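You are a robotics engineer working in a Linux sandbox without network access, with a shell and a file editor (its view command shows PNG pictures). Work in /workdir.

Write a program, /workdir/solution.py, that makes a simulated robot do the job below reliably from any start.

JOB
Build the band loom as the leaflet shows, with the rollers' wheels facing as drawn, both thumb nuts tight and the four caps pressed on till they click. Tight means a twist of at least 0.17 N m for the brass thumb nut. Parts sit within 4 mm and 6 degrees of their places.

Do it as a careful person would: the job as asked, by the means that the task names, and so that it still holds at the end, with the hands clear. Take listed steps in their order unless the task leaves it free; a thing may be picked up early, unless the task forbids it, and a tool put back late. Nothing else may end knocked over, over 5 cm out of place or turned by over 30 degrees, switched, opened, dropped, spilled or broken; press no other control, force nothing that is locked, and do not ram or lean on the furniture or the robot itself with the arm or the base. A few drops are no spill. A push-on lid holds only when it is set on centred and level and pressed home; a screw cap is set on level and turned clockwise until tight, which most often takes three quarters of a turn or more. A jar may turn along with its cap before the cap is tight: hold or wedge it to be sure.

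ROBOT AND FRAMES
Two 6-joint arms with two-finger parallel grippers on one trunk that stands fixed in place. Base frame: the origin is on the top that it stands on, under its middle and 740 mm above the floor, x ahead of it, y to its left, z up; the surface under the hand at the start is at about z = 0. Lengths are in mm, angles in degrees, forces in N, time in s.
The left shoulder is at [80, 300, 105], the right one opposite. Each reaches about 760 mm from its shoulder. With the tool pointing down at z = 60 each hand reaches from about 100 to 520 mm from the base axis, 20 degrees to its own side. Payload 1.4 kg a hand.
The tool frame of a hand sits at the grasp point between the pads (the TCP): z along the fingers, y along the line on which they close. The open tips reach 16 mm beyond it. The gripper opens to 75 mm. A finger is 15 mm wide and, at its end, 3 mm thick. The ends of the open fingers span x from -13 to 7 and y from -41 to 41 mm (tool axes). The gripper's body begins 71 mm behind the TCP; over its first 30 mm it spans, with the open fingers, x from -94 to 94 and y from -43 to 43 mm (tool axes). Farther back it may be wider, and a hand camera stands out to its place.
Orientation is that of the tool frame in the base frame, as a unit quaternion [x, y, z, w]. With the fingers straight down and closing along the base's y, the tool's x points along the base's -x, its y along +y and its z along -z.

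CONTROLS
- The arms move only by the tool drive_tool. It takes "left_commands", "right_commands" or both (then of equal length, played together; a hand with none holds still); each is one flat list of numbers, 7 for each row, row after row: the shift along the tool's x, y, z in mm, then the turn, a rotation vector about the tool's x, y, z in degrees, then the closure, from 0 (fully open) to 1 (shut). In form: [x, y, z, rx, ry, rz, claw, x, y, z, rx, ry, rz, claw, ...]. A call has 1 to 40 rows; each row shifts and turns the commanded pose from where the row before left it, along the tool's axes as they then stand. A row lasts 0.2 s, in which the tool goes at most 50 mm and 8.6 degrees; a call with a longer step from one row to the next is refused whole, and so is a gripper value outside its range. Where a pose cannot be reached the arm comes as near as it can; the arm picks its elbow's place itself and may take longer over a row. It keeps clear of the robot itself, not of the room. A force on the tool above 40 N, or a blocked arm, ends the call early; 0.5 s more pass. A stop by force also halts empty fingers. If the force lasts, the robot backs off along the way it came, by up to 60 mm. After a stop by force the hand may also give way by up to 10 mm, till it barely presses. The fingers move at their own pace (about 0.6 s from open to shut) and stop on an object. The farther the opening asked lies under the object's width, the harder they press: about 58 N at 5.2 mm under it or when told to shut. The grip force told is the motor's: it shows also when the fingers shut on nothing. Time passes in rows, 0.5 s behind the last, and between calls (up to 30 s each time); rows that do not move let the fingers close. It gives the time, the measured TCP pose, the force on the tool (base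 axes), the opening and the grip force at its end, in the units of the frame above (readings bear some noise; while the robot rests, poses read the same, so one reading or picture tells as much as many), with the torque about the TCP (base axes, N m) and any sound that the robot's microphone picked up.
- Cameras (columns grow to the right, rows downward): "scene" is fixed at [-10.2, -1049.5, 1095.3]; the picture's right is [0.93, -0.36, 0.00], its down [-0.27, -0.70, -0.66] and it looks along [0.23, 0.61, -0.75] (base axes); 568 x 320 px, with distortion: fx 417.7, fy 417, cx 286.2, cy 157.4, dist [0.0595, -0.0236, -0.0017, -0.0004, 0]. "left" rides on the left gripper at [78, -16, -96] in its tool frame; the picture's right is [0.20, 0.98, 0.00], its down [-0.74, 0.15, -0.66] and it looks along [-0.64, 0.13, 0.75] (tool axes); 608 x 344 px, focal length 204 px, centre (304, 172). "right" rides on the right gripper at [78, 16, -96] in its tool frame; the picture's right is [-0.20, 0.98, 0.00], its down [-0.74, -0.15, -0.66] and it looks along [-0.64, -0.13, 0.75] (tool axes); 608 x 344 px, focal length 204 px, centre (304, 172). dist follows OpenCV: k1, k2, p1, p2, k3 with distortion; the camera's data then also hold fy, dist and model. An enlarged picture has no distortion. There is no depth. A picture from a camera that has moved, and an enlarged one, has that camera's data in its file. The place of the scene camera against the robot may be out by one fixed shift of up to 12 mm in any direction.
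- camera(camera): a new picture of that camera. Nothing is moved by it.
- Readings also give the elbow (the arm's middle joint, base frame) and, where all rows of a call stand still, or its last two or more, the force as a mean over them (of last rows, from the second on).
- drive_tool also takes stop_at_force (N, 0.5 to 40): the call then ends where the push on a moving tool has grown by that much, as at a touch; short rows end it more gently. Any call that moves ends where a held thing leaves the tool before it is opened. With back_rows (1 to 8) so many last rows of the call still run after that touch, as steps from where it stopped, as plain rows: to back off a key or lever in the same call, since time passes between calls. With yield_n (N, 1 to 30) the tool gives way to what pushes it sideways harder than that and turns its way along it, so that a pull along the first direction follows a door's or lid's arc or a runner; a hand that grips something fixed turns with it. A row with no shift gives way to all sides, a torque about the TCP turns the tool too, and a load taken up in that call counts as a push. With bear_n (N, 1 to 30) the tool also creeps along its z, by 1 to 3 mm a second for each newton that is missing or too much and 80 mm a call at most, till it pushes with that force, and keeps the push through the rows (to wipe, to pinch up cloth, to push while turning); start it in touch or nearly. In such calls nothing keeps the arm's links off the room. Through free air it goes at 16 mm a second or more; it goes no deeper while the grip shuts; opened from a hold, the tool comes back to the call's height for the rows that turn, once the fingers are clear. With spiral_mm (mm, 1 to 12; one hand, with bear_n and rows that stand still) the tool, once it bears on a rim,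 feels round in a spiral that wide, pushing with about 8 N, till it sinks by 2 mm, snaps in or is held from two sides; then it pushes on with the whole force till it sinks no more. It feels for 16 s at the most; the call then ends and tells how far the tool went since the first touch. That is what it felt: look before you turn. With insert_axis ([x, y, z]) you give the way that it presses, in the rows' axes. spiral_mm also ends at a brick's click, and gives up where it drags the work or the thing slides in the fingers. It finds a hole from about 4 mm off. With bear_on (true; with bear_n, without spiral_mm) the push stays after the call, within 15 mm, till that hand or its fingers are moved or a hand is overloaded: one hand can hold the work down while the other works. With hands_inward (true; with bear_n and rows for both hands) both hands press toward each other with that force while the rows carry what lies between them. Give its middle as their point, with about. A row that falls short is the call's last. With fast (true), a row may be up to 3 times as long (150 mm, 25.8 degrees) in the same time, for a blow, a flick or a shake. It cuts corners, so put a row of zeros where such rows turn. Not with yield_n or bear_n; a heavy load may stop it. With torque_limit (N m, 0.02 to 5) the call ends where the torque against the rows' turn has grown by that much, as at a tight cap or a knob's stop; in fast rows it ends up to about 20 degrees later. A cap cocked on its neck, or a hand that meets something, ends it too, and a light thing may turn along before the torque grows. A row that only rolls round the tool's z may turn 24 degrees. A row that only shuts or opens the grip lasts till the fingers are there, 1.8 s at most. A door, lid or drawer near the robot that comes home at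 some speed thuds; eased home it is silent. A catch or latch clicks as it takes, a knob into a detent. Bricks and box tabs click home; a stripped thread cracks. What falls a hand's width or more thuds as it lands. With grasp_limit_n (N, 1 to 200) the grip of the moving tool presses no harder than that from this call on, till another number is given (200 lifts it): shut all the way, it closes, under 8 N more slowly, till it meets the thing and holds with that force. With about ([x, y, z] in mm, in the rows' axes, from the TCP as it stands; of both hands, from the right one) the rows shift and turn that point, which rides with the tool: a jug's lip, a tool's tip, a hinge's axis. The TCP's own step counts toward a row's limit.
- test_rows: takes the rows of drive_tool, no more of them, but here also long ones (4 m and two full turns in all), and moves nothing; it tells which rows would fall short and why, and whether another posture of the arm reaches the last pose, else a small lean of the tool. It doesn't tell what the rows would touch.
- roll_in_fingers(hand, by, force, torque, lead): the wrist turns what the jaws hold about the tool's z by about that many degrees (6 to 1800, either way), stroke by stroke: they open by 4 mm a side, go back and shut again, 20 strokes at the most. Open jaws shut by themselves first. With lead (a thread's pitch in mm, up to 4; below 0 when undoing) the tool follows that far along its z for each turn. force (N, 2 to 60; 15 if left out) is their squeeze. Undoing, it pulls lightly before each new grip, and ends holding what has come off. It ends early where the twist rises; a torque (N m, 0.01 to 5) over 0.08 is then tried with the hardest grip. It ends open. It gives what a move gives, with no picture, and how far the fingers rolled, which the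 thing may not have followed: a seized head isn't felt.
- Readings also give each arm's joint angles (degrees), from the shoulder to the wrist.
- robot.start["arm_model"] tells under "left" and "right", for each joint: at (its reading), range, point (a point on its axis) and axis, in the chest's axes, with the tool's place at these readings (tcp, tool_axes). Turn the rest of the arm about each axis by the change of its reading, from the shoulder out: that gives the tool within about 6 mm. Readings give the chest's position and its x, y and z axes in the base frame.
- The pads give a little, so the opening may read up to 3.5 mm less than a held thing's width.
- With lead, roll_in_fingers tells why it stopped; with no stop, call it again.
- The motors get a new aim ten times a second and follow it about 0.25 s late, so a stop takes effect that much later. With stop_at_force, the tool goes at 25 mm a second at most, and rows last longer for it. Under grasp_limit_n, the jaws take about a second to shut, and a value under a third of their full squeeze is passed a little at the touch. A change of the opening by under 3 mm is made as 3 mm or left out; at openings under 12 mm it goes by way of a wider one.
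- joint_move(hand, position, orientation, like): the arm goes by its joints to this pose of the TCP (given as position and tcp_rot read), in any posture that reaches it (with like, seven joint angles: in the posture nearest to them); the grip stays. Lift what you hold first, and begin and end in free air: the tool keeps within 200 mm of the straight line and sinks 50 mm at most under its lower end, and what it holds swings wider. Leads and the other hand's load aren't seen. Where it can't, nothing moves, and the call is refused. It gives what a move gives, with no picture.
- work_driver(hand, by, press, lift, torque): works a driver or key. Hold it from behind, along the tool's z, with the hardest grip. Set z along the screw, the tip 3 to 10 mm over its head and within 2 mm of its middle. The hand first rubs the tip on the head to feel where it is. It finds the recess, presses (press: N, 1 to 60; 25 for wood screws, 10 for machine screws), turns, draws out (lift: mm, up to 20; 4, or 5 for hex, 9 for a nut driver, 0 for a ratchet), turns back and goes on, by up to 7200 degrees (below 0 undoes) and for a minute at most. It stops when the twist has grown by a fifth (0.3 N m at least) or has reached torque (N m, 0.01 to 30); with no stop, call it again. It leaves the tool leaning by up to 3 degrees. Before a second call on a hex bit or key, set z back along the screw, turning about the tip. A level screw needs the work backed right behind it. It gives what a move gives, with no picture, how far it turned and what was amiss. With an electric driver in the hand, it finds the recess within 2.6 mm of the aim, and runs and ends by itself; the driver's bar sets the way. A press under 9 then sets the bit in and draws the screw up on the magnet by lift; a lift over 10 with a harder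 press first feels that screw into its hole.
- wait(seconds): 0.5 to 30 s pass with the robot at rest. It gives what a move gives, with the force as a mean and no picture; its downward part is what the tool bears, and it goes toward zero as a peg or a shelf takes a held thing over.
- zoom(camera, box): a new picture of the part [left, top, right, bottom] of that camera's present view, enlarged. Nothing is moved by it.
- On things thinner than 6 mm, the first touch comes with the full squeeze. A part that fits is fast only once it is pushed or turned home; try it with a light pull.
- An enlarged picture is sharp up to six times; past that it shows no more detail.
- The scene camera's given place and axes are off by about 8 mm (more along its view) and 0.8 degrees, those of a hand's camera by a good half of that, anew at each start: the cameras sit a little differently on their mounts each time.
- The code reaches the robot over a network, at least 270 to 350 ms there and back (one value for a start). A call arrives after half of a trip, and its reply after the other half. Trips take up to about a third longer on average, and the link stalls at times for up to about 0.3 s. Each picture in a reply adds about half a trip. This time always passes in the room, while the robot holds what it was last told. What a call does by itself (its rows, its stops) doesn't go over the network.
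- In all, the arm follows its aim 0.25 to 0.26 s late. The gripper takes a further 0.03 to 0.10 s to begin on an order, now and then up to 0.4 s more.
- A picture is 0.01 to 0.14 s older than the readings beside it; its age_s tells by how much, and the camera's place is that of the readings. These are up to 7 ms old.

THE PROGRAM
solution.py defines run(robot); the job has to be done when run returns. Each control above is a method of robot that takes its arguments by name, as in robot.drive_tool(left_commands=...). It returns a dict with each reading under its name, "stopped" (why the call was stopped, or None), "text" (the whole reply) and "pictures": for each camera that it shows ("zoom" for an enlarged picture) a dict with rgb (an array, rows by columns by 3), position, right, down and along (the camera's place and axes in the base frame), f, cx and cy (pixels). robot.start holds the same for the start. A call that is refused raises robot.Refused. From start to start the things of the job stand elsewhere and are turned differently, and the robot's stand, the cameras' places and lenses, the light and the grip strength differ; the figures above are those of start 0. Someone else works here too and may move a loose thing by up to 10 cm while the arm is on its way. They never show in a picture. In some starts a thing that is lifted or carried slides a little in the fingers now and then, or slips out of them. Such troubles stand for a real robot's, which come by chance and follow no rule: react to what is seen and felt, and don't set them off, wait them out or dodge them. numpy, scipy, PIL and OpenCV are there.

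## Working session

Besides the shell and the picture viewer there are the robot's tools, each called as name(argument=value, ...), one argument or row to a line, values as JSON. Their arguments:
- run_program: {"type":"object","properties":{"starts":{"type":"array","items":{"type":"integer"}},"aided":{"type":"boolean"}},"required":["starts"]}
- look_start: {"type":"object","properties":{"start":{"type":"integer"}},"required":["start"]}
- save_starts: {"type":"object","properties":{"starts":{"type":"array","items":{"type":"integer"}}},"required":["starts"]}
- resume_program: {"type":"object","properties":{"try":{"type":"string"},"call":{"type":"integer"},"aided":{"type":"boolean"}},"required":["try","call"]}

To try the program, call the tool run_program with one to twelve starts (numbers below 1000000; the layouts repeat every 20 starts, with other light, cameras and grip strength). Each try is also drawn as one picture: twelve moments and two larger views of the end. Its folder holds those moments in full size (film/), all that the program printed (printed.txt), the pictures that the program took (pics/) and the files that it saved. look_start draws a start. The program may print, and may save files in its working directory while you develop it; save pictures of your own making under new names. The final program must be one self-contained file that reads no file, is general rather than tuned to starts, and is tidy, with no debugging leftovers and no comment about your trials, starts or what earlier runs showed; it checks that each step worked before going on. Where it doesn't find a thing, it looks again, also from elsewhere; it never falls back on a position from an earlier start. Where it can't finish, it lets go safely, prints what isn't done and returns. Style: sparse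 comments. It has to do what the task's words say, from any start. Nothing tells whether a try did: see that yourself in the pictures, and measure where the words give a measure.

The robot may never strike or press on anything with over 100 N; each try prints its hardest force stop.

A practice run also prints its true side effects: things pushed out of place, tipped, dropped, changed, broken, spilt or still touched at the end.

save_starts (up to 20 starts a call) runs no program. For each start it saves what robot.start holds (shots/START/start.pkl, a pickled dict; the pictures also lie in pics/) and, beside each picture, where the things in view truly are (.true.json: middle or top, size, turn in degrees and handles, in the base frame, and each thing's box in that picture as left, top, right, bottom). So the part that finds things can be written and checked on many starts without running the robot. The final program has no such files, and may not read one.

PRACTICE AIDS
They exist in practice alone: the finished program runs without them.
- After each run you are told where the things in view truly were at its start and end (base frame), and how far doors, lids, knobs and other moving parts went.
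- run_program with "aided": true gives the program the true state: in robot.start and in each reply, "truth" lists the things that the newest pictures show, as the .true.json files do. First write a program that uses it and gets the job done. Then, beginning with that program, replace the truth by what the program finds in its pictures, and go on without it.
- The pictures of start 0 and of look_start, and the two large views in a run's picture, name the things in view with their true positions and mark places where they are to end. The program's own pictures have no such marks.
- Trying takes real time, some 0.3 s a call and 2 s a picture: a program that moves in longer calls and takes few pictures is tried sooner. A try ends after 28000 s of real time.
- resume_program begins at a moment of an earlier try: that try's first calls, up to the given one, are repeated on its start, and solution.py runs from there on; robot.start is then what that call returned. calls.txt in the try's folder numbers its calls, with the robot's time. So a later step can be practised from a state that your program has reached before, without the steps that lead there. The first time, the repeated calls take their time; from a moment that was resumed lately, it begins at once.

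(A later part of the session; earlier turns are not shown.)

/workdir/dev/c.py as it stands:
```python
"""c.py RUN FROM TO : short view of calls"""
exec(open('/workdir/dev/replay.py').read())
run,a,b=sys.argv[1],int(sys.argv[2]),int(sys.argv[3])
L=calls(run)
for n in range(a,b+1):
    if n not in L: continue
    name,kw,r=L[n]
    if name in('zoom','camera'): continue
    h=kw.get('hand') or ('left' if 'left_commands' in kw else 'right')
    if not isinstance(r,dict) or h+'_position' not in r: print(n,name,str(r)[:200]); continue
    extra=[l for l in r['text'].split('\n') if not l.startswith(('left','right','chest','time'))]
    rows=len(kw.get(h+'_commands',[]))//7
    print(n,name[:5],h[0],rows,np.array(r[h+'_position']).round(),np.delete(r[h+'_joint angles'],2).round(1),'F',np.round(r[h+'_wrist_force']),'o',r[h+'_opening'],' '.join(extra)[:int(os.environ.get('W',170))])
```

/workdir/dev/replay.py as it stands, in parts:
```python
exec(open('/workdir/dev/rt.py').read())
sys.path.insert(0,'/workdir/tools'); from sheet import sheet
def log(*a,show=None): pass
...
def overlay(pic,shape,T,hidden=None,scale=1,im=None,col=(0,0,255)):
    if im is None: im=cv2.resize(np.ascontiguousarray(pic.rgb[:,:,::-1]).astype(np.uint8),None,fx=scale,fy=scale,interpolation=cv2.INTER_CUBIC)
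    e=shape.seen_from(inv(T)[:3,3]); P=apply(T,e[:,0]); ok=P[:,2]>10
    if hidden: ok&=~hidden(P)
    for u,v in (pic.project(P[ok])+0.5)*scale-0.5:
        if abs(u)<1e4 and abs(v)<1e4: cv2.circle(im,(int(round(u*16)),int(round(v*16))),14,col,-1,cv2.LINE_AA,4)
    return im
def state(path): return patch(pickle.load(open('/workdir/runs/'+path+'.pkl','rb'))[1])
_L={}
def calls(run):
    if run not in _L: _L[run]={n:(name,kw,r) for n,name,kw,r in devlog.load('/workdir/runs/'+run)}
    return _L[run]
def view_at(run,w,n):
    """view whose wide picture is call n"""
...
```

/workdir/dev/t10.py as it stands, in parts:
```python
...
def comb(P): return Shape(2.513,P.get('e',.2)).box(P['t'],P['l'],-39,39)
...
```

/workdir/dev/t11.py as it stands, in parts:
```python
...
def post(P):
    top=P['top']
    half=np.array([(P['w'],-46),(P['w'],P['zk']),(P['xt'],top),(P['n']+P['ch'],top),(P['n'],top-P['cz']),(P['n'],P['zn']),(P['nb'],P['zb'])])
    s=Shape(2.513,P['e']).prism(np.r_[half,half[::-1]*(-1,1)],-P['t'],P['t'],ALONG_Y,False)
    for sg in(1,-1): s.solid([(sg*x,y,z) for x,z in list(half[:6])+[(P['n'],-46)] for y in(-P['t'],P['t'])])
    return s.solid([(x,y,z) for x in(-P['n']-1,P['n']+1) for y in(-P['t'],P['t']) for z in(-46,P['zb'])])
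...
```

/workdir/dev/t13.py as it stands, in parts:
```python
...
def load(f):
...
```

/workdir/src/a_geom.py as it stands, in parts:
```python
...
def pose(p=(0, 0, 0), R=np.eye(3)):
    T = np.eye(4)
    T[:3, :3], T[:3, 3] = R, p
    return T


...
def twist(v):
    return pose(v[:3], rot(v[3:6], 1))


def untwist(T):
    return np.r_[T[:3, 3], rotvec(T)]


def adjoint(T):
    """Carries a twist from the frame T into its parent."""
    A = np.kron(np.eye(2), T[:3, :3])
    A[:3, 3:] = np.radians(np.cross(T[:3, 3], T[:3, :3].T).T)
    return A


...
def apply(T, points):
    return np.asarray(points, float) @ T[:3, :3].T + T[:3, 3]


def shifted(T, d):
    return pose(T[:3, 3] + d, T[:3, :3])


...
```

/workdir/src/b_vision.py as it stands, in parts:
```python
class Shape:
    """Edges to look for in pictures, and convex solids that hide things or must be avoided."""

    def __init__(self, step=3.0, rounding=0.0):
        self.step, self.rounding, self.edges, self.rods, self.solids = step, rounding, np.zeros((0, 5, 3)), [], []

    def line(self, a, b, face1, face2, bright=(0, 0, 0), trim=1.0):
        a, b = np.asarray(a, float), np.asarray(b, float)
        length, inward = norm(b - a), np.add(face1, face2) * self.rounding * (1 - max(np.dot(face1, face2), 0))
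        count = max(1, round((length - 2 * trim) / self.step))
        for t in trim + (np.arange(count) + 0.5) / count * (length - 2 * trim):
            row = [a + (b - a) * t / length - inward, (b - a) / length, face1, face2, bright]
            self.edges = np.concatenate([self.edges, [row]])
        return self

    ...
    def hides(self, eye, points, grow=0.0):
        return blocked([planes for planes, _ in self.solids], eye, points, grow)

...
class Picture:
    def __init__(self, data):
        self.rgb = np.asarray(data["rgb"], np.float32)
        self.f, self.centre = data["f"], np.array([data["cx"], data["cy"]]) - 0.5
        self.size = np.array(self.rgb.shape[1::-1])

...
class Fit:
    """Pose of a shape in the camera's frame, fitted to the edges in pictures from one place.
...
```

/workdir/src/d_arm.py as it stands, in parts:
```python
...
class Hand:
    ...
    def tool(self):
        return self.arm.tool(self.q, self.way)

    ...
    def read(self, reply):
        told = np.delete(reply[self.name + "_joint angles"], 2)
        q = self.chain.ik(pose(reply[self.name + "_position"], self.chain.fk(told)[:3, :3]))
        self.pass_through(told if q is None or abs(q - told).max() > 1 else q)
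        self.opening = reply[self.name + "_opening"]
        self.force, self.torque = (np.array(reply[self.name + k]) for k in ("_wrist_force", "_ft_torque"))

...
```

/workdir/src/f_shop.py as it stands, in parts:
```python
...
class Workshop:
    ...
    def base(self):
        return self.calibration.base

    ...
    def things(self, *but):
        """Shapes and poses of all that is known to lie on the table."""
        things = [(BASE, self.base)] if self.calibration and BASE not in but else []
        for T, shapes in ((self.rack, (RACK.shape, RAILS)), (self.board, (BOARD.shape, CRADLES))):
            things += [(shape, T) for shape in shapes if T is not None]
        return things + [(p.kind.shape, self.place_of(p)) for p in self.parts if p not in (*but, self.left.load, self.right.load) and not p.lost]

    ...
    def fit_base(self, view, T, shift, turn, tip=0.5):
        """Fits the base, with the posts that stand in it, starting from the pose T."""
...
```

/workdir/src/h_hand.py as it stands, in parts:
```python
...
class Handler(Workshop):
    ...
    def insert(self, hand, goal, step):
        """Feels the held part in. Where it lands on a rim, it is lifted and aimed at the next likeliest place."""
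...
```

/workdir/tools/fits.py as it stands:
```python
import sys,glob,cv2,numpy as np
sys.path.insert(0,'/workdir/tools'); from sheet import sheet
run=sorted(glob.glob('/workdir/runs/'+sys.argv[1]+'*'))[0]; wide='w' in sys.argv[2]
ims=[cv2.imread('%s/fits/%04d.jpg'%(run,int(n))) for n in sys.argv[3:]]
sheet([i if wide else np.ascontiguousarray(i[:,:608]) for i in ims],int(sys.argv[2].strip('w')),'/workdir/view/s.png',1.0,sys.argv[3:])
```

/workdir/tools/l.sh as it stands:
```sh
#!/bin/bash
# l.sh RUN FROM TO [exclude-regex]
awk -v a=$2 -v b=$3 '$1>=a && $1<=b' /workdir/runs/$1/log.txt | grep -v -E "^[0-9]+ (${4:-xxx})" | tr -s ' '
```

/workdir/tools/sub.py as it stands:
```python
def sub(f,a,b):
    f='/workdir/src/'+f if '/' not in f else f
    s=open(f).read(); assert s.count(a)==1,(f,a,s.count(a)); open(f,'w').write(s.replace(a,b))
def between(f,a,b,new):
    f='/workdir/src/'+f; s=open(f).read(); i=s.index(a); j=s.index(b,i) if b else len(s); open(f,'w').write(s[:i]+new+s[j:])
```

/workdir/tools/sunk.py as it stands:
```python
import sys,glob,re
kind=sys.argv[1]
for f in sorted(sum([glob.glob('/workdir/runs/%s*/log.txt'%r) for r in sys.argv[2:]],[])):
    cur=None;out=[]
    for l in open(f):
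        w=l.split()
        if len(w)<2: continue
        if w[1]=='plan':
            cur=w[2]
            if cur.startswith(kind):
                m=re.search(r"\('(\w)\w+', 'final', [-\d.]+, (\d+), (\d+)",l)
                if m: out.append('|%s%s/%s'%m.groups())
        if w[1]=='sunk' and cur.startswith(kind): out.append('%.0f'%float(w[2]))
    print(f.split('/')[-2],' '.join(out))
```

```bash
cd /workdir; cat > dev/t43.py <<'E'
exec(open('/workdir/dev/replay.py').read())
np.set_printoptions(precision=1,suppress=True,linewidth=200)
data=pickle.load(open('/tmp/comb.pkl','rb'))
models={'now':Shape(2.5,0.1).box(8,90,-39,39),'r0':Shape(2.5,0.0).box(8,90,-39,39),'8.15':Shape(2.5,0.0).box(8.15,90,-39,39),'r.2':Shape(2.5,0.2).box(8.3,90.3,-39.15,39.15),'r.3':Shape(2.5,0.3).box(8.4,90.4,-39.2,39.2)}
res={k:[] for k in models}
for run,tilt,G,mount,vs,sc in data:
    for k,shape in models.items():
      rng=np.random.default_rng(1)
      for rep in range(2):
        T=mount@G; T=twist(rng.normal(size=6)*(1.2,0.1,1.2,0,0.7,0))@T
        for it in range(4):
            s=0.6; spread=adjoint(inv(T))@np.diag([2.5*s,.5,2.5*s,.7,3*s,.7])
            pics,grip=vs[0]
            hidden=lambda P: grip.hides(mount[:3,3],apply(mount,P),1.5)
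            f=Fit(pics,shape,inv(mount)@T,spread,hidden); T=mount@f.pose
        d=inv(G)@f.pose
        foot=apply(d,np.array([0,0,-39.]))-(0,0,-39); sg=-np.sign(inv(G)[1,3])
        res[k].append(np.array([foot[0],foot[1]*sg,foot[2],untwist(d)[3]*sg,f.score*10]))
for k,v in res.items(): print(k,np.median(v,0),np.std(v,0),'\n   ',np.array(v)[::2,1])
E
time python3 dev/t43.py
```

```text
now [0.2 0.1 0.2 0.3 9.9] [0.3 1.2 0.6 0.6 0.4] 
    [-0.6 -0.9  0.   0.2  0.5  0.   1.2  1.3  2.  -2.5  0.4 -1.8 -0.9  1.6  0.6 -1.9  1.2  0.6  0.  -0.5  0.1  0.1]
r0 [ 0.3  1.  -0.   0.5  9.9] [0.3 1.  0.6 0.6 0.4] 
    [-0.1 -0.3  0.2  1.3  1.   0.4  1.8  1.7  2.3 -2.   1.5  0.8 -0.2  2.3  1.   1.3  1.6  1.5  0.3 -0.1  0.4  0.6]
8.15 [ 0.3  1.2 -0.1  0.5 10. ] [0.3 0.9 0.6 0.5 0.4] 
    [ 1.6 -0.1  0.2  2.   1.2  0.6  2.1  1.8  2.6  1.   2.2  1.2  0.2  3.2  1.1  1.7  1.7  1.6  0.5  0.1  0.5  0.9]
r.2 [ 0.3  0.7  0.1  0.4 10. ] [0.3 1.  0.7 0.6 0.4] 
    [-0.4  0.4  0.1  0.7  0.8  0.2  1.5  1.5  2.3 -2.3  0.9 -1.6 -0.5  1.3  0.8  1.4  1.4  1.2  0.2 -0.2  0.3  0.3]
r.3 [0.2 0.2 0.2 0.4 9.9] [0.3 1.1 0.7 0.6 0.4] 
    [-0.7  0.   0.1  0.2  0.6  0.   1.2  1.3  2.  -2.5  0.3 -1.9 -0.7  0.5  0.6 -2.   1.2  0.9  0.1 -0.4  0.1  0. ]
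real	0m22.081s
user	0m41.091s
sys	0m1.191s
```

```bash
cd /workdir; tools/l.sh 034_start4 1881 1901 "xxx" | cut -c1-130;  tools/l.sh 034_start16 1257 1280 "sight" | cut -c1-130; python3 tools/fits.py 034_start4 1w 1891 1896 1832
```

```text
1881 load 1.0 27 [ 0.06 -0.03 -0.03 -0.04 -0.02 -0.03]
1881 sight right 0.98 336 [-0.99 -0.4 0.13 0.06 0.23 0.13]
1881 off [-0.03 9.32 15.47 2.61 0.08 -0.6 ]
1881 sunk 15.48 [ 2.2 -0.2 0. ] [ 9.3 -0.15 0. ] [-0.25 -0.02 0. ]
1884 load 0.98 66 [-0.14 0.01 0.05 -0.05 -0.05 -0.04]
1884 sight right 0.96 345 [ 0.79 0.38 0.42 0.08 0.03 -0.14]
1884 off [ 0.24 1.22 21.44 0.21 -0.01 -0.29]
1884 steer 21.45 miss 2.21
1885 sink 21.45 16.16 3.89 [-0.3 -2.4 3.2]
1886 sink 16.16 15.28 8.35 [ 0.2 -0.5 4. ]
1888 load 1.0 27 [-0.01 -0.01 -0.06 -0.03 0.04 -0.03]
1888 sight right 0.97 336 [-0.99 -0.52 0.07 0.08 0.1 0.18]
1888 off [ 0.12 7.65 15.67 2.35 0.05 -0.76]
1888 sunk 15.68 [0.6 1. 0. ] [ 7.62 -0.25 0. ] [-1. -0.04 0. ]
1891 load 0.98 66 [ 0.77 0.11 0.02 0.06 0.51 -0.04]
1891 sight right 0.97 368 [ 1.03 0.35 0.53 0.12 -0.04 -0.15]
1891 off [ 1. -3.67 19.78 -0.37 -0.44 -0.37]
1891 steer 19.77 miss 2.43
1892 sink 19.77 10.85 0.8 [ 0.1 -0.4 1.8]
1893 sink 10.85 2.07 0.39 [0.3 0.1 1.7]
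1894 sink 2.07 -0.74 0.22 [-3.3 -0.2 9.4]
1896 load 1.0 19 [-0.02 0.01 -0.02 -0.07 0.01 0.06]
1896 sight right 0.95 338 [-0.93 -0.15 0.19 0.03 0.06 0.21]
1896 off [-0.5 -2.74 -0.57 0.47 -0.05 -0.32]
1896 sunk -0.57 [-2.2 0.6 0. ] [-2.74 0.54 -0. ] [-1. 0.47 0. ]
1901 sight right 0.94 461 [ 1.17 -0.6 0.75 0.13 0.17 -0.11]
1901 fitted comb 0.91 79 [73.69 -0.01 45.28 0.2 -0.21 0.16]
1901 DONE comb
1901 plan card pack [430. 202. 37.] ('left', array([150., 0.]), -1.3, 0, 12)
1257 load 0.96 56 [-0.01 -0.05 -0.07 0.04 -0.04 0.08]
1257 off [ 1.13 -0.02 17.57 0.38 -0.19 -0.16]
1257 sunk 17.4 [ 1.4 -0.2 0. ] [-0.02 -1.11 0. ] [-1. -0.5 0. ]
1260 load 0.96 94 [-0.1 -0.02 -0. 0.02 -0.28 -0.07]
1260 off [-0.43 -0.29 23.28 0.38 -0.04 -0.31]
1260 steer 23.28 miss 2.02
1263 load 0.98 92 [ 0.45 0.06 -0.23 0.06 0.34 0.08]
1263 off [-1.81 -5.27 22.93 -0.76 -0. -0.34]
1263 steer 22.91 miss 4.43
1266 load 0.98 90 [ 0.14 0.08 -0.19 0.05 0.04 -0.02]
1266 off [-1.48 -4.95 22.45 -0.37 -0.38 1.28]
1266 steer 22.44 miss 3.48
1269 load 0.96 93 [-0.49 -0.04 0.12 -0.09 -0.54 -0.12]
1269 off [-0.79 -3.01 22.94 0.34 0.13 0.72]
1269 steer 22.93 miss 1.03
1270 sink 22.93 16.99 1.01 [-2.3 1.2 5.2]
1271 sink 16.99 8.23 0.49 [-0.5 0.4 1.7]
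1272 sink 8.23 0.44 1.04 [-1.5 1. 4.2]
1273 sink 0.44 0.21 1.23 [-3.5 1.5 8.4]
1275 load 1.0 41 [-0.01 -0.03 -0.01 0.01 0.01 0.06]
1275 off [ 0.51 -1.05 0.28 0.49 0.5 -0.09]
1275 sunk 0.28 [-1.8 0.6 0. ] [-1.04 -0.52 0. ] [-0.23 -0.04 0. ]
1280 fitted comb 0.92 79 [74.4 -0.08 45.53 0.15 -0.15 0.02]
1280 DONE comb
1280 plan card pack [357. 210. 37.] ('left', 'final', -0.2, 16, 12)
```

View /workdir/view/s.png

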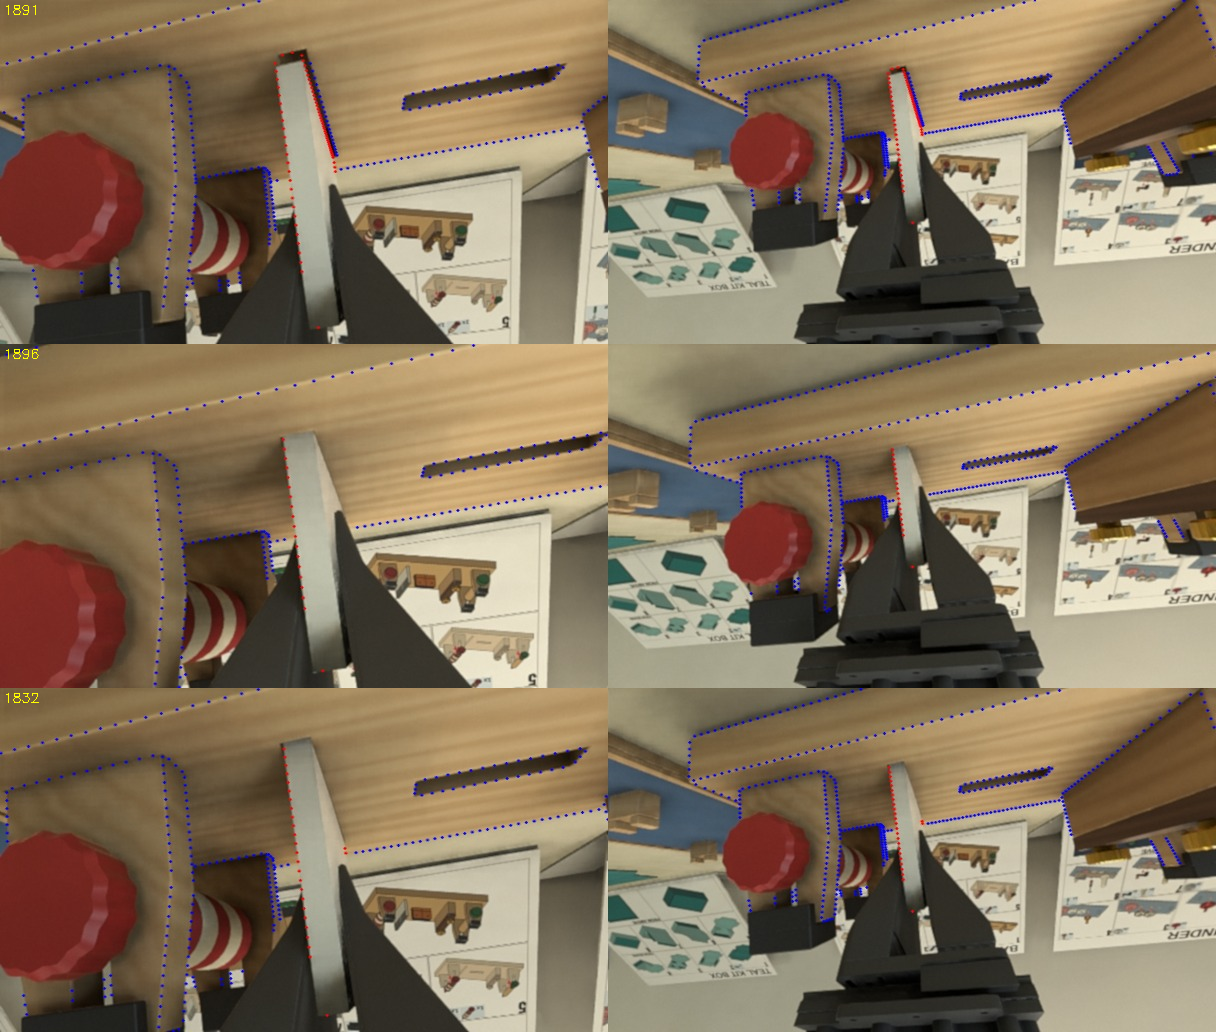

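```bash
cd /workdir; cat > dev/t42.py <<'E'
exec(open('/workdir/dev/replay.py').read())
import glob
np.set_printoptions(precision=1,suppress=True,linewidth=200)
kind=sys.argv[1]; data=[]
for d in sorted(glob.glob('/workdir/runs/'+sys.argv[2]+'_start*')):
    run=d.split('/')[-1]; lines=[l.split() for l in open(d+'/log.txt')]
    for done in [int(w[0]) for w in lines if w[1:3]==['DONE',kind]]:
        sunk=[int(w[0]) for w in lines if len(w)>1 and w[1]=='sunk' and int(w[0])<done][-1]
        plan=[w for w in lines if w[1:3]==['plan',kind] and int(w[0])<done][-1]
        loads=[int(w[0]) for w in lines if len(w)>1 and w[1]=='load' and int(plan[0])<int(w[0])<sunk]
        w=state(run+'/c%d'%done); part=w.step.part
        goal=part.goal; part.goal=None; part.lost=True
        v=view_at(run,w,sunk); h=v.hand; h.load=part; h.in_tool=inv(h.tool)@w.base@goal
        bf=w.fit_base(v,w.base,4,1.2); G=bf.pose@goal; h.load=None
        vs=[view_at(run,w,n) for n in (loads[0],loads[1],loads[-1])]
        data.append((run,plan[-2],G,h.mount,[(x.pictures,x.gripper) for x in vs],bf.score))
    _L.clear()
pickle.dump(data,open('/tmp/%s.pkl'%kind,'wb')); print(len(data))
E
python3 dev/t42.py comb '03[34]'; python3 dev/t42.py card '034'; python3 dev/t42.py post '034'; ls -la /tmp/*.pkl | tail -4
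python3 - <<'E'
import sys; sys.path.insert(0,'/workdir/tools')
from sub import sub
sub('/workdir/src/b_vision.py','''    def __init__(self, step=3.0, rounding=0.0):
        self.step, self.rounding, self.edges, self.rods, self.solids = step, rounding, np.zeros((0, 5, 3)), [], []
''','''    def __init__(self, step=3.0, rounding=0.0, least=1):
        self.step, self.rounding, self.least = step, rounding, least
        self.edges, self.rods, self.solids = np.zeros((0, 5, 3)), [], []
''')
sub('/workdir/src/b_vision.py','count = max(1, round((length - 2 * trim) / self.step))','count = max(self.least if length > 7 else 1, round((length - 2 * trim) / self.step))')
E
cat > dev/t43.py <<'E'
exec(open('/workdir/dev/replay.py').read())
np.set_printoptions(precision=1,suppress=True,linewidth=220)
kind=sys.argv[1]; data=pickle.load(open('/tmp/%s.pkl'%kind,'rb'))
def make(least):
    orig=Shape.__init__
    def init(self,step=3.0,rounding=0.0,l=1): orig(self,step,rounding,least)
    Shape.__init__=init; s={'comb':comb_shape,'post':post_shape,'card':pack_shape}[kind](); Shape.__init__=orig; return s
models={k:make(k) for k in map(int,sys.argv[2:])}
ax={'comb':1,'post':0,'card':0}[kind]; low={'comb':-39.,'post':-46.,'card':-29.}[kind]
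res={k:[] for k in models}
for run,tilt,G,mount,vs,sc in data:
    for k,shape in models.items():
      rng=np.random.default_rng(1)
      for rep in range(3):
        T=mount@G; T=twist(rng.normal(size=6)*(2,0.2,2,0,1.2,0))@T
        for pics,grip in vs:
            hidden=lambda P: grip.hides(mount[:3,3],apply(mount,P),1.5)
            def ff(s): return Fit(pics,shape,inv(mount)@T,adjoint(inv(T))@np.diag([2.5*s,.5,2.5*s,.7,3*s,.7]),hidden)
            f,wide=ff(0.6),ff(2.5)
            f=wide if wide.score>f.score+0.03+3/max(f.count,15) else f
            T=mount@f.pose
        d=inv(G)@f.pose
        foot=apply(d,np.array([0,0,low]))-(0,0,low); sg=-np.sign(inv(G)[ax,3])
        res[k].append(np.array([foot[1-ax],foot[ax]*sg,foot[2],f.score*10]))
for k,v in res.items(): v=np.array(v); print(k,np.median(v,0),np.std(v,0),'>1.5:',(abs(v[:,1])>1.5).mean().round(2),'\n   ',v[::3,1][:24])
E
time python3 dev/t43.py comb 1 6 10 16
```

```text
22
12
48
-rw-r--r-- 1 agent agent 180727801 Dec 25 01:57 /tmp/card.pkl
-rw-r--r-- 1 agent agent 331331401 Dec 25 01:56 /tmp/comb.pkl
-rw-r--r-- 1 agent agent 722900410 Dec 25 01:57 /tmp/post.pkl
1 [ 0.  -0.3  0.1  9.8] [0.3 0.7 0.8 0.3] >1.5: 0.05 
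    [-0.8 -0.3  0.1 -0.7  0.5 -0.1 -0.3 -1.   0.4 -1.2 -0.6 -1.1  1.2 -0.   0.6 -0.3 -2.1 -0.8  0.4 -0.3 -0.4 -0.1]
6 [0.1 0.5 0.4 9.9] [0.3 0.6 0.9 0.2] >1.5: 0.02 
    [ 1.  -0.3  0.2 -0.7  0.7  0.8  1.1  1.2  0.   0.7 -0.6  0.6  0.3  0.   0.8  1.4  1.2  0.8  0.5 -0.2  0.2 -0. ]
10 [0.1 0.5 0.3 9.9] [0.3 0.6 0.9 0.2] >1.5: 0.0 
    [ 1.2  0.2  0.2 -0.7  0.8  0.8  1.2  1.3 -1.2  0.7 -0.6  0.4  0.2  0.   0.8  1.5  1.3  1.   0.5 -0.2 -0.6  0.1]
16 [0.1 0.5 0.4 9.9] [0.3 0.9 1.1 0.3] >1.5: 0.11 
    [ 1.2  0.2 -0.8 -0.7  0.8  0.9  1.2  1.3  2.3  0.7 -0.6  0.5 -1.8  0.1  0.9  1.5  1.3 -3.   0.5 -0.2 -0.6  0.1]
real	0m46.413s
user	1m30.009s
sys	0m0.715s
```

```bash
cd /workdir; time python3 dev/t43.py card 1 8;  python3 dev/t43.py post 1 8; rm /tmp/post.pkl /tmp/card.pkl
```

```text
1 [ 0.1 -0.1 -0.3  9.6] [0.3 0.7 0.5 0.3] >1.5: 0.06 
    [-1.8 -0.6 -0.8  0.1  0.1  0.3 -0.5 -1.1 -0.  -0.1 -0.   0.7]
8 [ 0.1  0.1 -0.4  9.3] [0.3 0.9 0.8 0.3] >1.5: 0.11 
    [-1.9  1.1 -0.3  0.4  0.   0.2 -0.5 -1.1  0.1  0.2 -0.5  0.9]
1 [-0.  -0.2 -0.3  9.9] [0.2 0.6 0.5 0.2] >1.5: 0.04 
    [ 0.2 -0.2 -0.1 -0.4  0.  -0.3 -0.3 -0.3  0.1 -0.4 -1.8  1.   0.4 -0.1 -0.2 -0.4 -0.2 -0.4 -1.   0.4 -0.7 -0.8 -0.4 -0.4]
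8 [-0.  -0.2 -0.2  9.9] [0.2 0.5 0.5 0.2] >1.5: 0.03 
    [ 0.  -0.2 -0.1 -0.4 -0.  -0.4 -0.3 -0.3  0.1 -0.4  0.1  1.   0.5 -0.1 -0.1 -0.4 -0.2 -0.5 -0.9  0.5 -0.8 -0.8 -0.3 -0.4]
real	0m9.499s
user	0m17.305s
sys	0m0.627s
```

```bash
cd /workdir; echo S16; tools/l.sh 034_start16 585 700 "sight|  sink|load|part|settled|steer" | cut -c1-120; for s in 10 23 0 6 8 ; do python3 tools/sunk.py bar 034_start$s; done; python3 tools/sunk.py bar 034_start4;  python3 tools/sunk.py bar 034_start11; python3 tools/sunk.py cap 034_start9 034_start11
```

```text
S16
598 plan post [191. 138. 54.] ('right', 'final', 3.7, 16, 12)
613 shut 11.3 [-0.02 0.07 0.62 0. 0.05 0.24]
621 off [-0.19 1.99 67. -0.01 0.22 0.12]
624 off [ 1.04 -1.27 23.5 -0.46 0.33 -0.12]
627 off [ 1.49 1.13 24.03 0.21 0.12 -0.15]
630 off [ 0.54 0.29 24.37 0.11 0.3 -0.17]
633 off [ 0.68 -0.12 24.56 0.61 0.6 -0.29]
633 sunk 16.7 [0. 0. 0.] [-0.12 -0.68 0. ] [0. 0. 0.]
636 off [-0.86 -0.81 25.13 0.1 0.33 -0.11]
639 off [-0.56 -1.14 25.39 0.59 0.78 -0.52]
639 sunk 16.7 [0.2 0.6 0. ] [-1.17 0.58 0. ] [0.05 0.27 0. ]
642 off [-1.18 -1.92 25.66 -0.09 0.13 -0.24]
645 off [-1.36 -0.67 25.65 -0.69 0.04 -0.14]
648 off [-1.21 -0.31 25.81 -0.03 0.24 0.23]
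651 off [-0.86 -0.89 25.99 0.84 0.72 -0.25]
651 sunk 16.7 [0.2 0.6 0. ] [-0.93 0.93 0. ] [0.58 0.23 0. ]
654 off [-0.9 -0.04 26.03 0.24 0.82 -0.41]
657 off [-0.35 0.17 25.85 0.38 1.41 -0.22]
657 sunk 16.7 [-0.2 -1. 0. ] [0.13 0.47 0. ] [0.92 0.05 0. ]
660 off [-0.66 0.53 26. 0.05 1.13 0.18]
663 off [-0.98 0.37 25.98 0.12 0.82 -0.38]
666 off [-0.81 0.65 25.73 0.14 1.04 -0.38]
669 off [-0.85 0.59 25.58 0.2 0.98 -0.33]
672 off [-0.55 -0.14 25.69 0.93 1.24 -0.38]
672 sunk 16.7 [-0.2 -1.4 0. ] [-0.16 0.67 0. ] [ 0.6 -0.55 0. ]
675 off [-0.59 0.15 25.57 0.5 1.24 -0.44]
678 off [-0.49 0.12 25.56 0.42 1.23 -0.05]
681 off [-0.5 0.5 25.48 0.02 1.21 -0.34]
684 off [-0.36 0.05 25.4 0.52 1.3 -0.67]
688 off [-0.07 -0.31 25.08 0.72 1.72 -0.86]
688 sunk 16.7 [-0.2 -1.4 0. ] [-0.06 0.22 0. ] [ 0.46 -1. 0. ]
691 off [-0.49 0.12 25.76 0.24 1.18 -0.55]
699 TROUBLE the post is not seen in the fingers
034_start10 |r1/22 1
034_start23 |r8/22 -0
034_start0 |r8/22 -0
034_start6 |r8/22 |r8/22 -0
034_start8 |r0/22 -0
034_start4 |r8/22 0
034_start11 |r17/22 8 8 8 8 8 9 9 8 8 -1
034_start11 |l16/22 |l16/22 5 |r16/22 2 |r24/22 2 |r8/22 5 6 6 1
034_start9 |r24/22 6 2 |r16/22 5 |r0/22 1 |r0/22 -0
```

```bash
cd /workdir; tools/l.sh 034_start16 610 640 "sight|off" | cut -c1-120; python3 tools/fits.py 034_start16 1w 616 633 699
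```

```text
612 settled (np.float64(0.7280143923141594), np.float64(0.13391931452338238))
613 shut 11.3 [-0.02 0.07 0.62 0. 0.05 0.24]
616 load 0.96 67 [1.01 0.78 2.49 0.01 0.08 0.34]
621 load 0.93 67 [ 0.08 0.06 -0.12 0.06 -0.04 0.05]
624 load 0.93 67 [ 0.13 0.06 -0.18 0.08 -0.29 0.2 ]
624 steer 23.5 miss 1.89
627 load 0.94 67 [ 0.15 0.09 -0.26 -0.03 -0.04 -0.08]
627 steer 24.03 miss 1.97
630 load 0.99 67 [ 0.32 0.06 -0.57 0.13 -0.31 -0.02]
630 steer 24.37 miss 0.57
631 sink 24.37 24.18 0.95 [ 2.9 -1.4 13.5]
633 load 0.97 68 [ 0.25 0.07 -0.37 0.04 -0.31 -0.02]
633 sunk 16.7 [0. 0. 0.] [-0.12 -0.68 0. ] [0. 0. 0.]
636 load 0.98 63 [ 0.17 0.02 -0.33 0.21 -0.23 0.17]
636 steer 25.13 miss 1.08
637 sink 25.13 24.82 2.11 [ 2.1 -0.6 13.8]
639 load 0.98 60 [ 0.33 0.03 -0.53 0.12 -0.41 0.17]
639 sunk 16.7 [0.2 0.6 0. ] [-1.17 0.58 0. ] [0.05 0.27 0. ]
```

View /workdir/view/s.png

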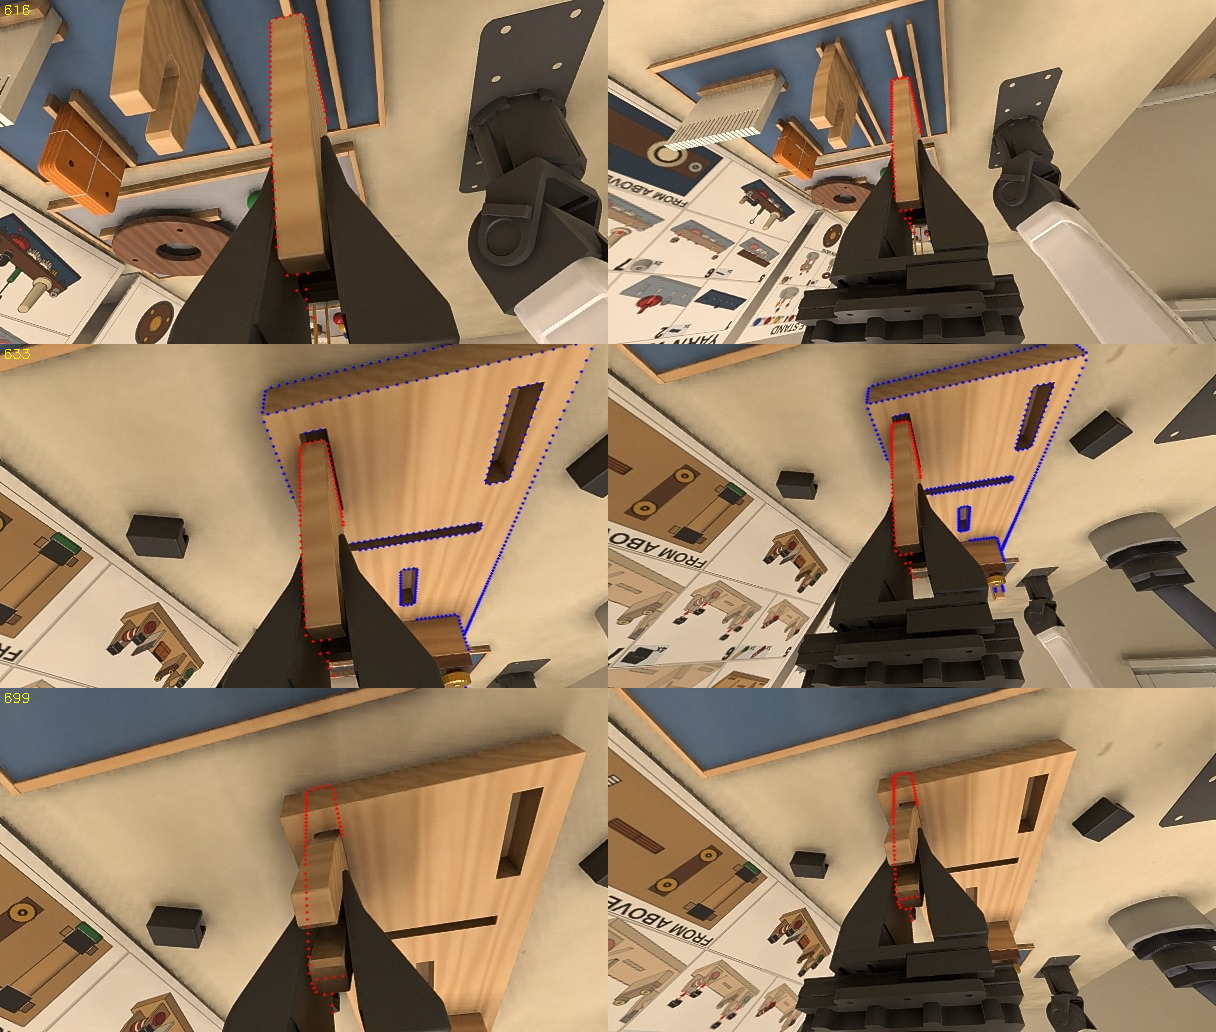

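```bash
cd /workdir; cat > dev/t44.py <<'E'
exec(open('/workdir/dev/replay.py').read())
L=calls('034_start16'); ims=[]
for n in (615,623,632,690):
    assert L[n][0]=='zoom'
    im=L[n][2]['pictures']['zoom']['rgb'][:,:,::-1]
    ims.append(cv2.resize(np.ascontiguousarray(im[:,240:400]),None,fx=2.6,fy=2.6,interpolation=cv2.INTER_CUBIC))
cv2.imwrite('view/s.png',np.hstack(ims))
E
python3 dev/t44.py; python3 dev/c.py 034_start16 613 631
```

```text
613 drive r 1 [201. 129.  62.] [ 71.4  37.8  67.8  60.2  85.1 -15.4] F [-2. -4.  0.] o 11.3 
614 drive r 7 [203. 129. 143.] [ 71.3  41.8  42.3  81.6  85.2 -15.6] F [-2. -7. -5.] o 11.3 
617 joint r 0 [203. 129. 143.] [ 71.3  41.7  42.4  81.5  85.2 -15.6] F [1. 1. 1.] o 11.3 
618 drive r 20 [ 331. -276.  128.] [  4.4   1.4 101.2  78.2  74.  -85.9] F [-1.  1.  1.] o 11.3 
619 joint r 0 [ 331. -276.  128.] [  4.4   1.5 101.2  78.2  74.  -85.9] F [-1.  0.  0.] o 11.3 
622 drive r 13 [ 328. -276.   84.] [  4.4   1.9 110.8  68.7  74.1 -86. ] F [2. 1. 5.] o 11.3 
625 drive r 8 [ 330. -276.   84.] [  4.6   1.8 110.8  68.1  74.5 -85.8] F [ 3. -1.  6.] o 11.3 
628 drive r 8 [ 330. -275.   84.] [  5.    1.8 110.8  68.2  74.6 -85.4] F [ 1. -1.  5.] o 11.3 
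631 drive r 4 [ 329. -274.   84.] [  5.1   1.3 111.4  67.6  74.7 -85.2] F [ 3. -1. 14.] o 11.3 
```

View /workdir/view/s.png

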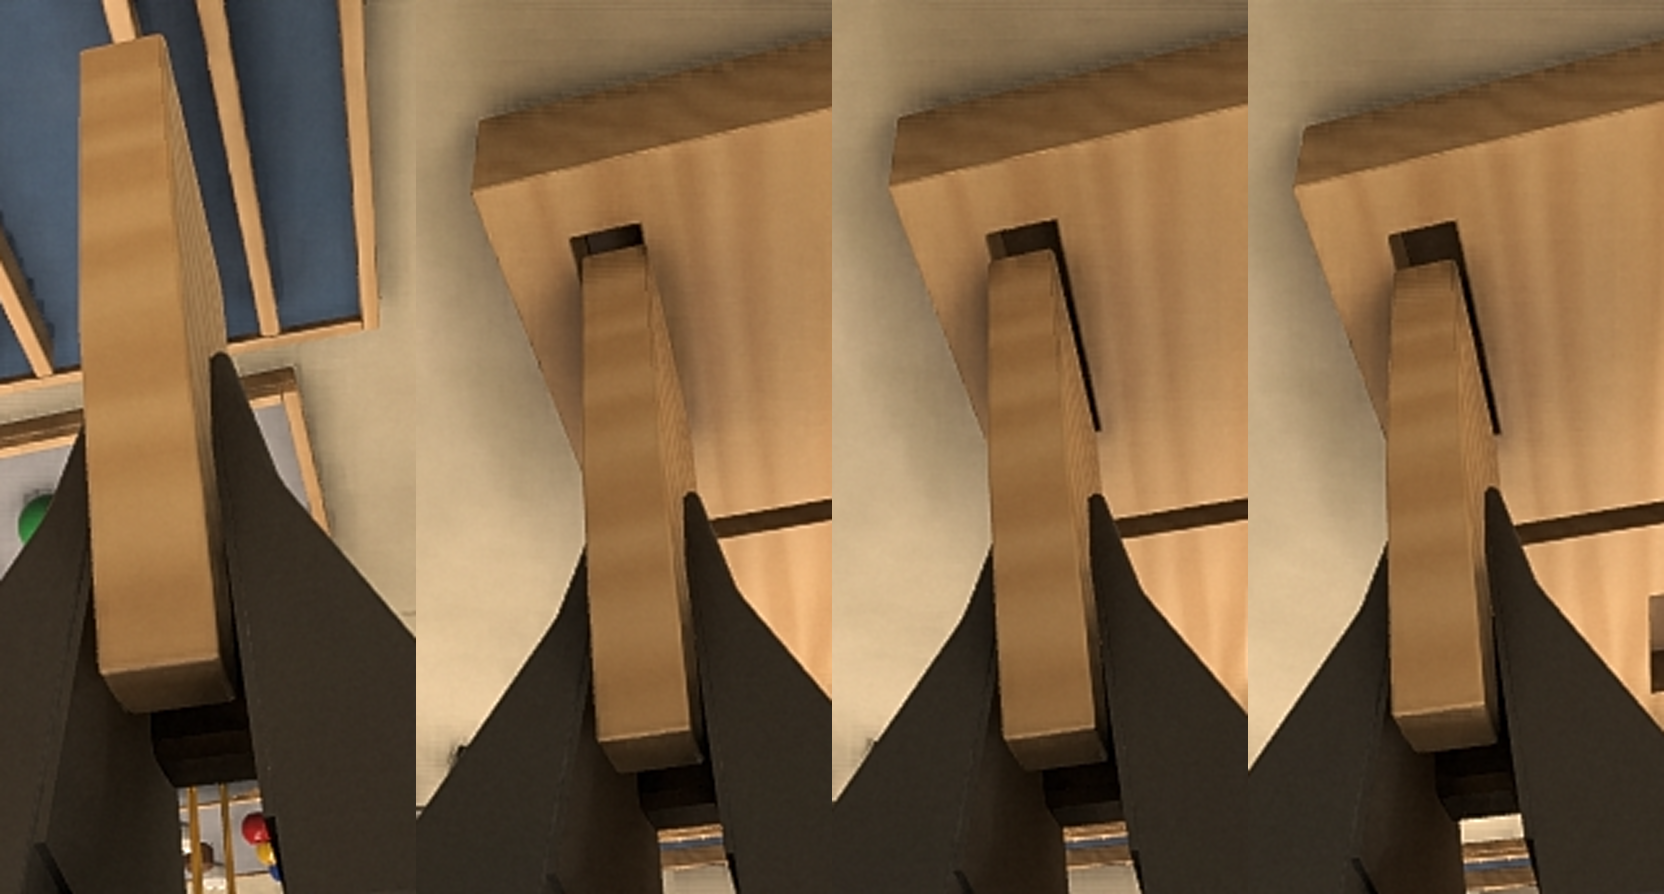

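```bash
cd /workdir; cat > dev/t45.py <<'E'
exec(open('/workdir/dev/replay.py').read())
np.set_printoptions(precision=1,suppress=True,linewidth=220)
run='034_start16'; w=state(run+'/c699'); h=w.right; g=h.hold; C=inv(g.pose)
ims=[]
for n in (616,621,624):
    v=view_at(run,w,n); hidden=v.hidden(w.things())
    for drop in (0,4,8,12,16):
        T=shifted(C,-drop*h.tool[2,:3]*(1,0,1))
        for s in (2,):
            f=Fit(v.pictures,POST.shape,inv(h.mount)@T,adjoint(inv(T))@np.diag([2.5*s,.5,2.5*s,.7,3*s,.7]),hidden)
            d=h.mount@f.pose@inv(C)
            print(n,drop,'%.2f'%f.score,f.count,untwist(d),'foot',apply(h.tool@h.mount@f.pose,np.array([0,0,-46.]))-apply(h.tool@C,np.array([0,0,-46.])), np.sqrt(np.diag(f.cov))[:3])
            if n==616 and drop in(0,8,12): ims.append(overlay(v.pictures[0],POST.shape,f.pose,hidden,2.6)[:,240*26//10:400*26//10])
cv2.imwrite('view/s.png',np.hstack(ims))
E
python3 dev/t45.py
```

```text
616 0 1.00 68 [-0.3  0.1  8.1 -0.3 -0.3 -0.1] foot [-0.2  2.9 -7.6] [0.8 0.2 0.7]
616 4 1.00 68 [-0.3  0.1  8.1 -0.3 -0.3 -0.1] foot [-0.2  2.9 -7.7] [0.8 0.2 0.6]
616 8 1.00 68 [-0.4  0.1  8.2 -0.3 -0.2 -0.1] foot [-0.2  2.9 -7.7] [0.8 0.2 0.6]
616 12 1.00 68 [-0.4  0.1  8.3 -0.3 -0.2 -0.1] foot [-0.2  2.9 -7.8] [0.8 0.2 0.6]
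616 16 1.00 68 [-0.5  0.1  8.3 -0.3 -0.1 -0.1] foot [-0.2  3.  -7.8] [0.8 0.2 0.6]
621 0 1.00 69 [-0.2  0.1  8.  -0.3 -0.4  0. ] foot [-0.4  2.8 -7.6] [0.9 0.3 0.7]
621 4 1.00 69 [-0.3  0.1  8.1 -0.3 -0.3 -0. ] foot [-0.4  2.8 -7.6] [0.9 0.3 0.7]
621 8 1.00 69 [-0.3  0.1  8.1 -0.3 -0.3 -0. ] foot [-0.4  2.8 -7.7] [0.9 0.2 0.7]
621 12 1.00 69 [-0.4  0.1  8.2 -0.3 -0.2 -0. ] foot [-0.4  2.9 -7.8] [0.9 0.2 0.7]
621 16 1.00 69 [-0.5  0.1  8.3 -0.3 -0.2 -0. ] foot [-0.4  2.9 -7.8] [0.9 0.2 0.7]
624 0 0.98 46 [-0.2  0.1  8.  -0.3 -0.3  0.2] foot [-0.5  2.7 -7.6] [1.9 0.4 0.8]
624 4 0.98 46 [-0.4  0.1  8.1 -0.3 -0.3  0.2] foot [-0.5  2.8 -7.7] [1.9 0.4 0.8]
624 8 0.98 46 [-0.5  0.1  8.3 -0.3 -0.2  0.1] foot [-0.5  3.  -7.8] [1.9 0.4 0.8]
624 12 0.98 46 [-0.6  0.1  8.4 -0.3 -0.2  0.1] foot [-0.4  3.1 -7.9] [1.9 0.4 0.8]
624 16 0.98 46 [-0.8  0.   8.5 -0.3 -0.2  0.1] foot [-0.4  3.3 -8. ] [2.  0.4 0.8]
```

View /workdir/view/s.png

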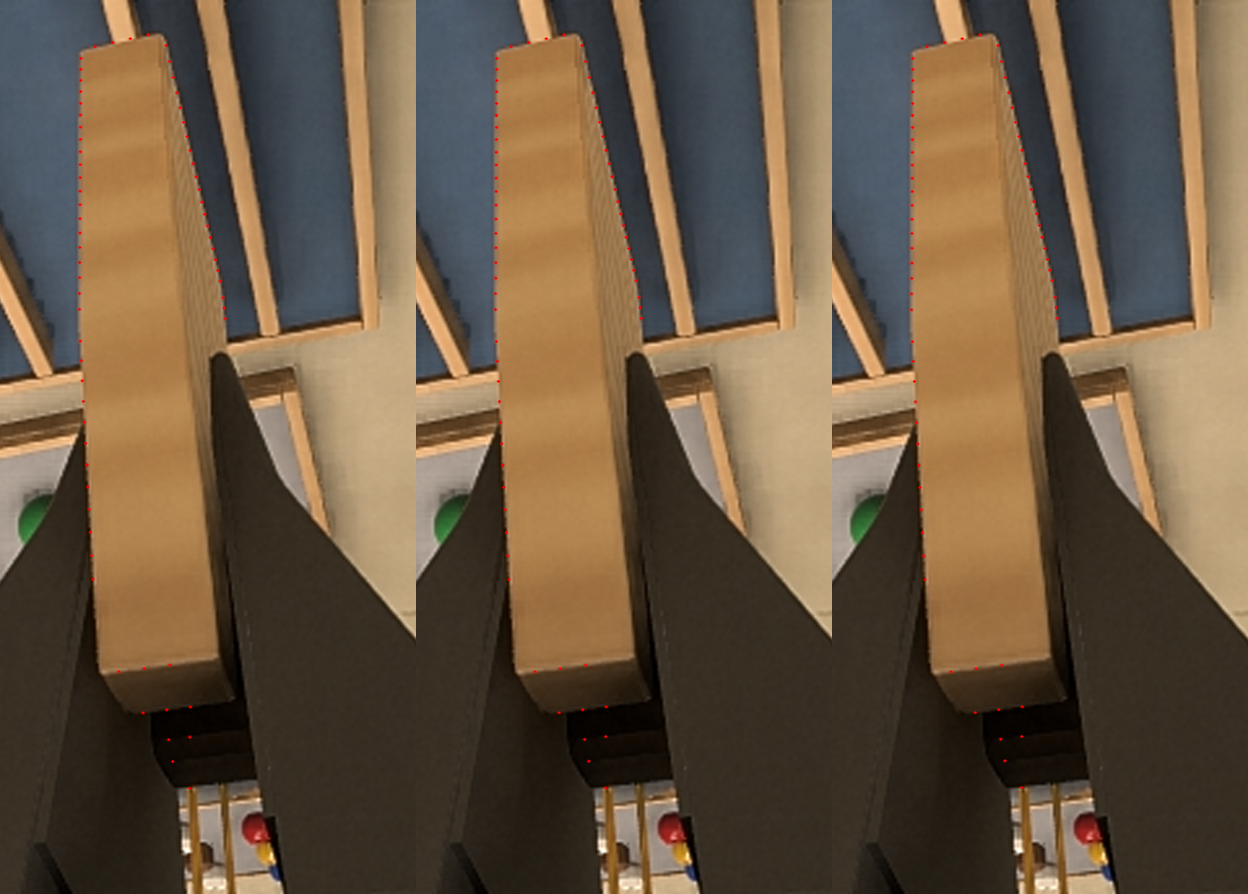

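```bash
cd /workdir; sed -n 111,211p src/b_vision.py; python3 dev/t42.py card '034'; python3 dev/t42.py post '034' > /dev/null; python3 - <<'E'
import pickle,sys
exec(open('/workdir/dev/replay.py').read())
d=pickle.load(open('/tmp/post.pkl','rb')); pickle.dump(d[::2],open('/tmp/post.pkl','wb'))
E
```

```text
PICTURE, FOCAL = np.array([608, 344]), 204.0


def camera_pose(data):
    axes = np.array([data["right"], data["down"], data["along"]], float).T
    return pose(data["position"], Rotation.from_matrix(axes).as_matrix())


class Picture:
    def __init__(self, data):
        self.rgb = np.asarray(data["rgb"], np.float32)
        self.f, self.centre = data["f"], np.array([data["cx"], data["cy"]]) - 0.5
        self.size = np.array(self.rgb.shape[1::-1])

    def project(self, points):
        return points[..., :2] / np.maximum(points[..., 2:], 1) * self.f + self.centre

    def rays(self, pixels):
        return np.c_[(np.atleast_2d(pixels) - self.centre) / self.f, np.ones(len(np.atleast_2d(pixels)))]

    def inside(self, pixels, border=3):
        return ((pixels > border) & (pixels < self.size - 1 - border)).all(-1)

    def sample(self, pixels, image=None):
        p = pixels.astype(np.float32)
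        return cv2.remap(self.rgb if image is None else image, p[..., 0], p[..., 1], cv2.INTER_LINEAR,
                         borderMode=cv2.BORDER_REPLICATE)

    def edge_peaks(self, pixels, normal, polarity, reach):
        """Strength and sub-pixel place of the colour steps along each normal."""
        s = np.arange(-reach - 4, reach + 5)
        line = pixels[:, None] + s[None, :, None] * normal[:, None]
        along = normal[:, None, ::-1] * (1, -1)
        profile = sum(self.sample(line + k * along) for k in (-2, -1, 0, 1, 2)) / 5
        slope = gaussian_filter1d(profile, 0.9, axis=1, order=1)
        light = slope.mean(2)
        size = np.sqrt(light ** 2 + 2 * ((slope - light[..., None]) ** 2).sum(2))
        level = gaussian_filter1d(profile.mean(2), 2.5, axis=1) + 40
        before, here, after = size[:, 3:-5], size[:, 4:-4], size[:, 5:-3]
        peak = (here > before) & (here >= after) & (light[:, 4:-4] * polarity[:, None] >= 0)
        contrast = here / level[:, 4:-4]
        strength = peak * np.clip((contrast - 0.008) / (contrast + 0.02), 0, 1)
        return strength, s[4:-4] + peak * (after - before) / (2 * np.maximum(2 * here - before - after, 1e-6))

    @functools.lru_cache(4)
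    def edge_maps(self, slack):
        """For eight directions, how near each pixel lies to an edge across that direction."""
        image = cv2.GaussianBlur(self.rgb, (0, 0), 0.8)
        level = cv2.GaussianBlur(image.mean(2), (0, 0), 2.5) + 40
        gx, gy = (cv2.Sobel(image, cv2.CV_32F, *d, scale=1 / 8) for d in ((1, 0), (0, 1)))
        sizes, maps = [], []
        directions = circle(1, 16)[:8].astype("f")
        for c, s in directions:
            slope = c * gx + s * gy
            light = slope.mean(2, keepdims=True)
            sizes.append(np.sqrt(light[..., 0] ** 2 + 2 * ((slope - light) ** 2).sum(2)) / level)
        for k, (c, s) in enumerate(directions):
            beside = [cv2.warpAffine(sizes[k], np.array([[1, 0, d * c], [0, 1, d * s]]), self.size) for d in (1, -1)]
            ridge = (sizes[k] >= np.maximum(*beside)) & (sizes[k] > 2.2 * sizes[k - 4])
            strength = (ridge * np.clip((sizes[k] - 0.01) / (sizes[k] + 0.015), 0, 1)).astype("f")
            near = cv2.dilate(strength, cv2.getStructuringElement(cv2.MORPH_ELLIPSE, (2 * slack + 1,) * 2))
            near = cv2.GaussianBlur(near, (0, 0), 0.6 * slack)
            maps.append(near - 0.6 * cv2.blur(near, (12 * slack + 1,) * 2))
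        return np.array(maps)

    def sweep(self, camera, shape, rest, places, yaws, slack, hidden):
        """Scores a shape that rests so, at these places and turns; gives (score, place, yaw)."""
        maps, back, found = self.edge_maps(slack), inv(camera), []
        tiles = np.unique(places[:, :2] // 90, axis=0, return_inverse=True)[1].ravel()
        for tile in range(tiles.max() + 1):
            here = places[tiles == tile]
            middle, scores = here.mean(0), []
            for yaw in yaws:
                T = back @ flat(*middle, yaw) @ rest
                edges = shape.seen_from(inv(T)[:3, 3])
                edges = edges[::1 + len(edges) // 110]
                P = apply(T, edges[:, 0])
                tangent = self.project(P + 0.1 * edges[:, 1] @ T[:3, :3].T) - self.project(P)
                turn = np.rint(np.arctan2(tangent[:, 1], tangent[:, 0]) * 8 / np.pi + 4).astype(int) % 8
                weight = norm(tangent) / norm(tangent).sum()
                u, v = np.rint(self.project(P + ((here - middle) @ camera[:3, :3])[:, None])).astype(int).T
                u, v = np.clip(u, 0, self.size[0] - 1), np.clip(v, 0, self.size[1] - 1)
                scores.append(weight @ np.where(hidden[v, u], 0.08, maps[turn[:, None], v, u]))
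            found += zip(np.max(scores, 0), here, np.asarray(yaws)[np.argmax(scores, 0)])
        return found


def peaks(found, apart, count):
    """The best of (score, place, ...) that lie apart from each other."""
    best = []
    for item in sorted(found, key=lambda item: -item[0]):
        if all(norm(item[1] - other[1]) > apart for other in best):
            best.append(item)
            if len(best) == count:
                break
    return best


def grid(x, y, step, z=0.0):
    return block(np.arange(x[0], x[1] + 0.1, step), np.arange(y[0], y[1] + 0.1, step), (z,))

12
```

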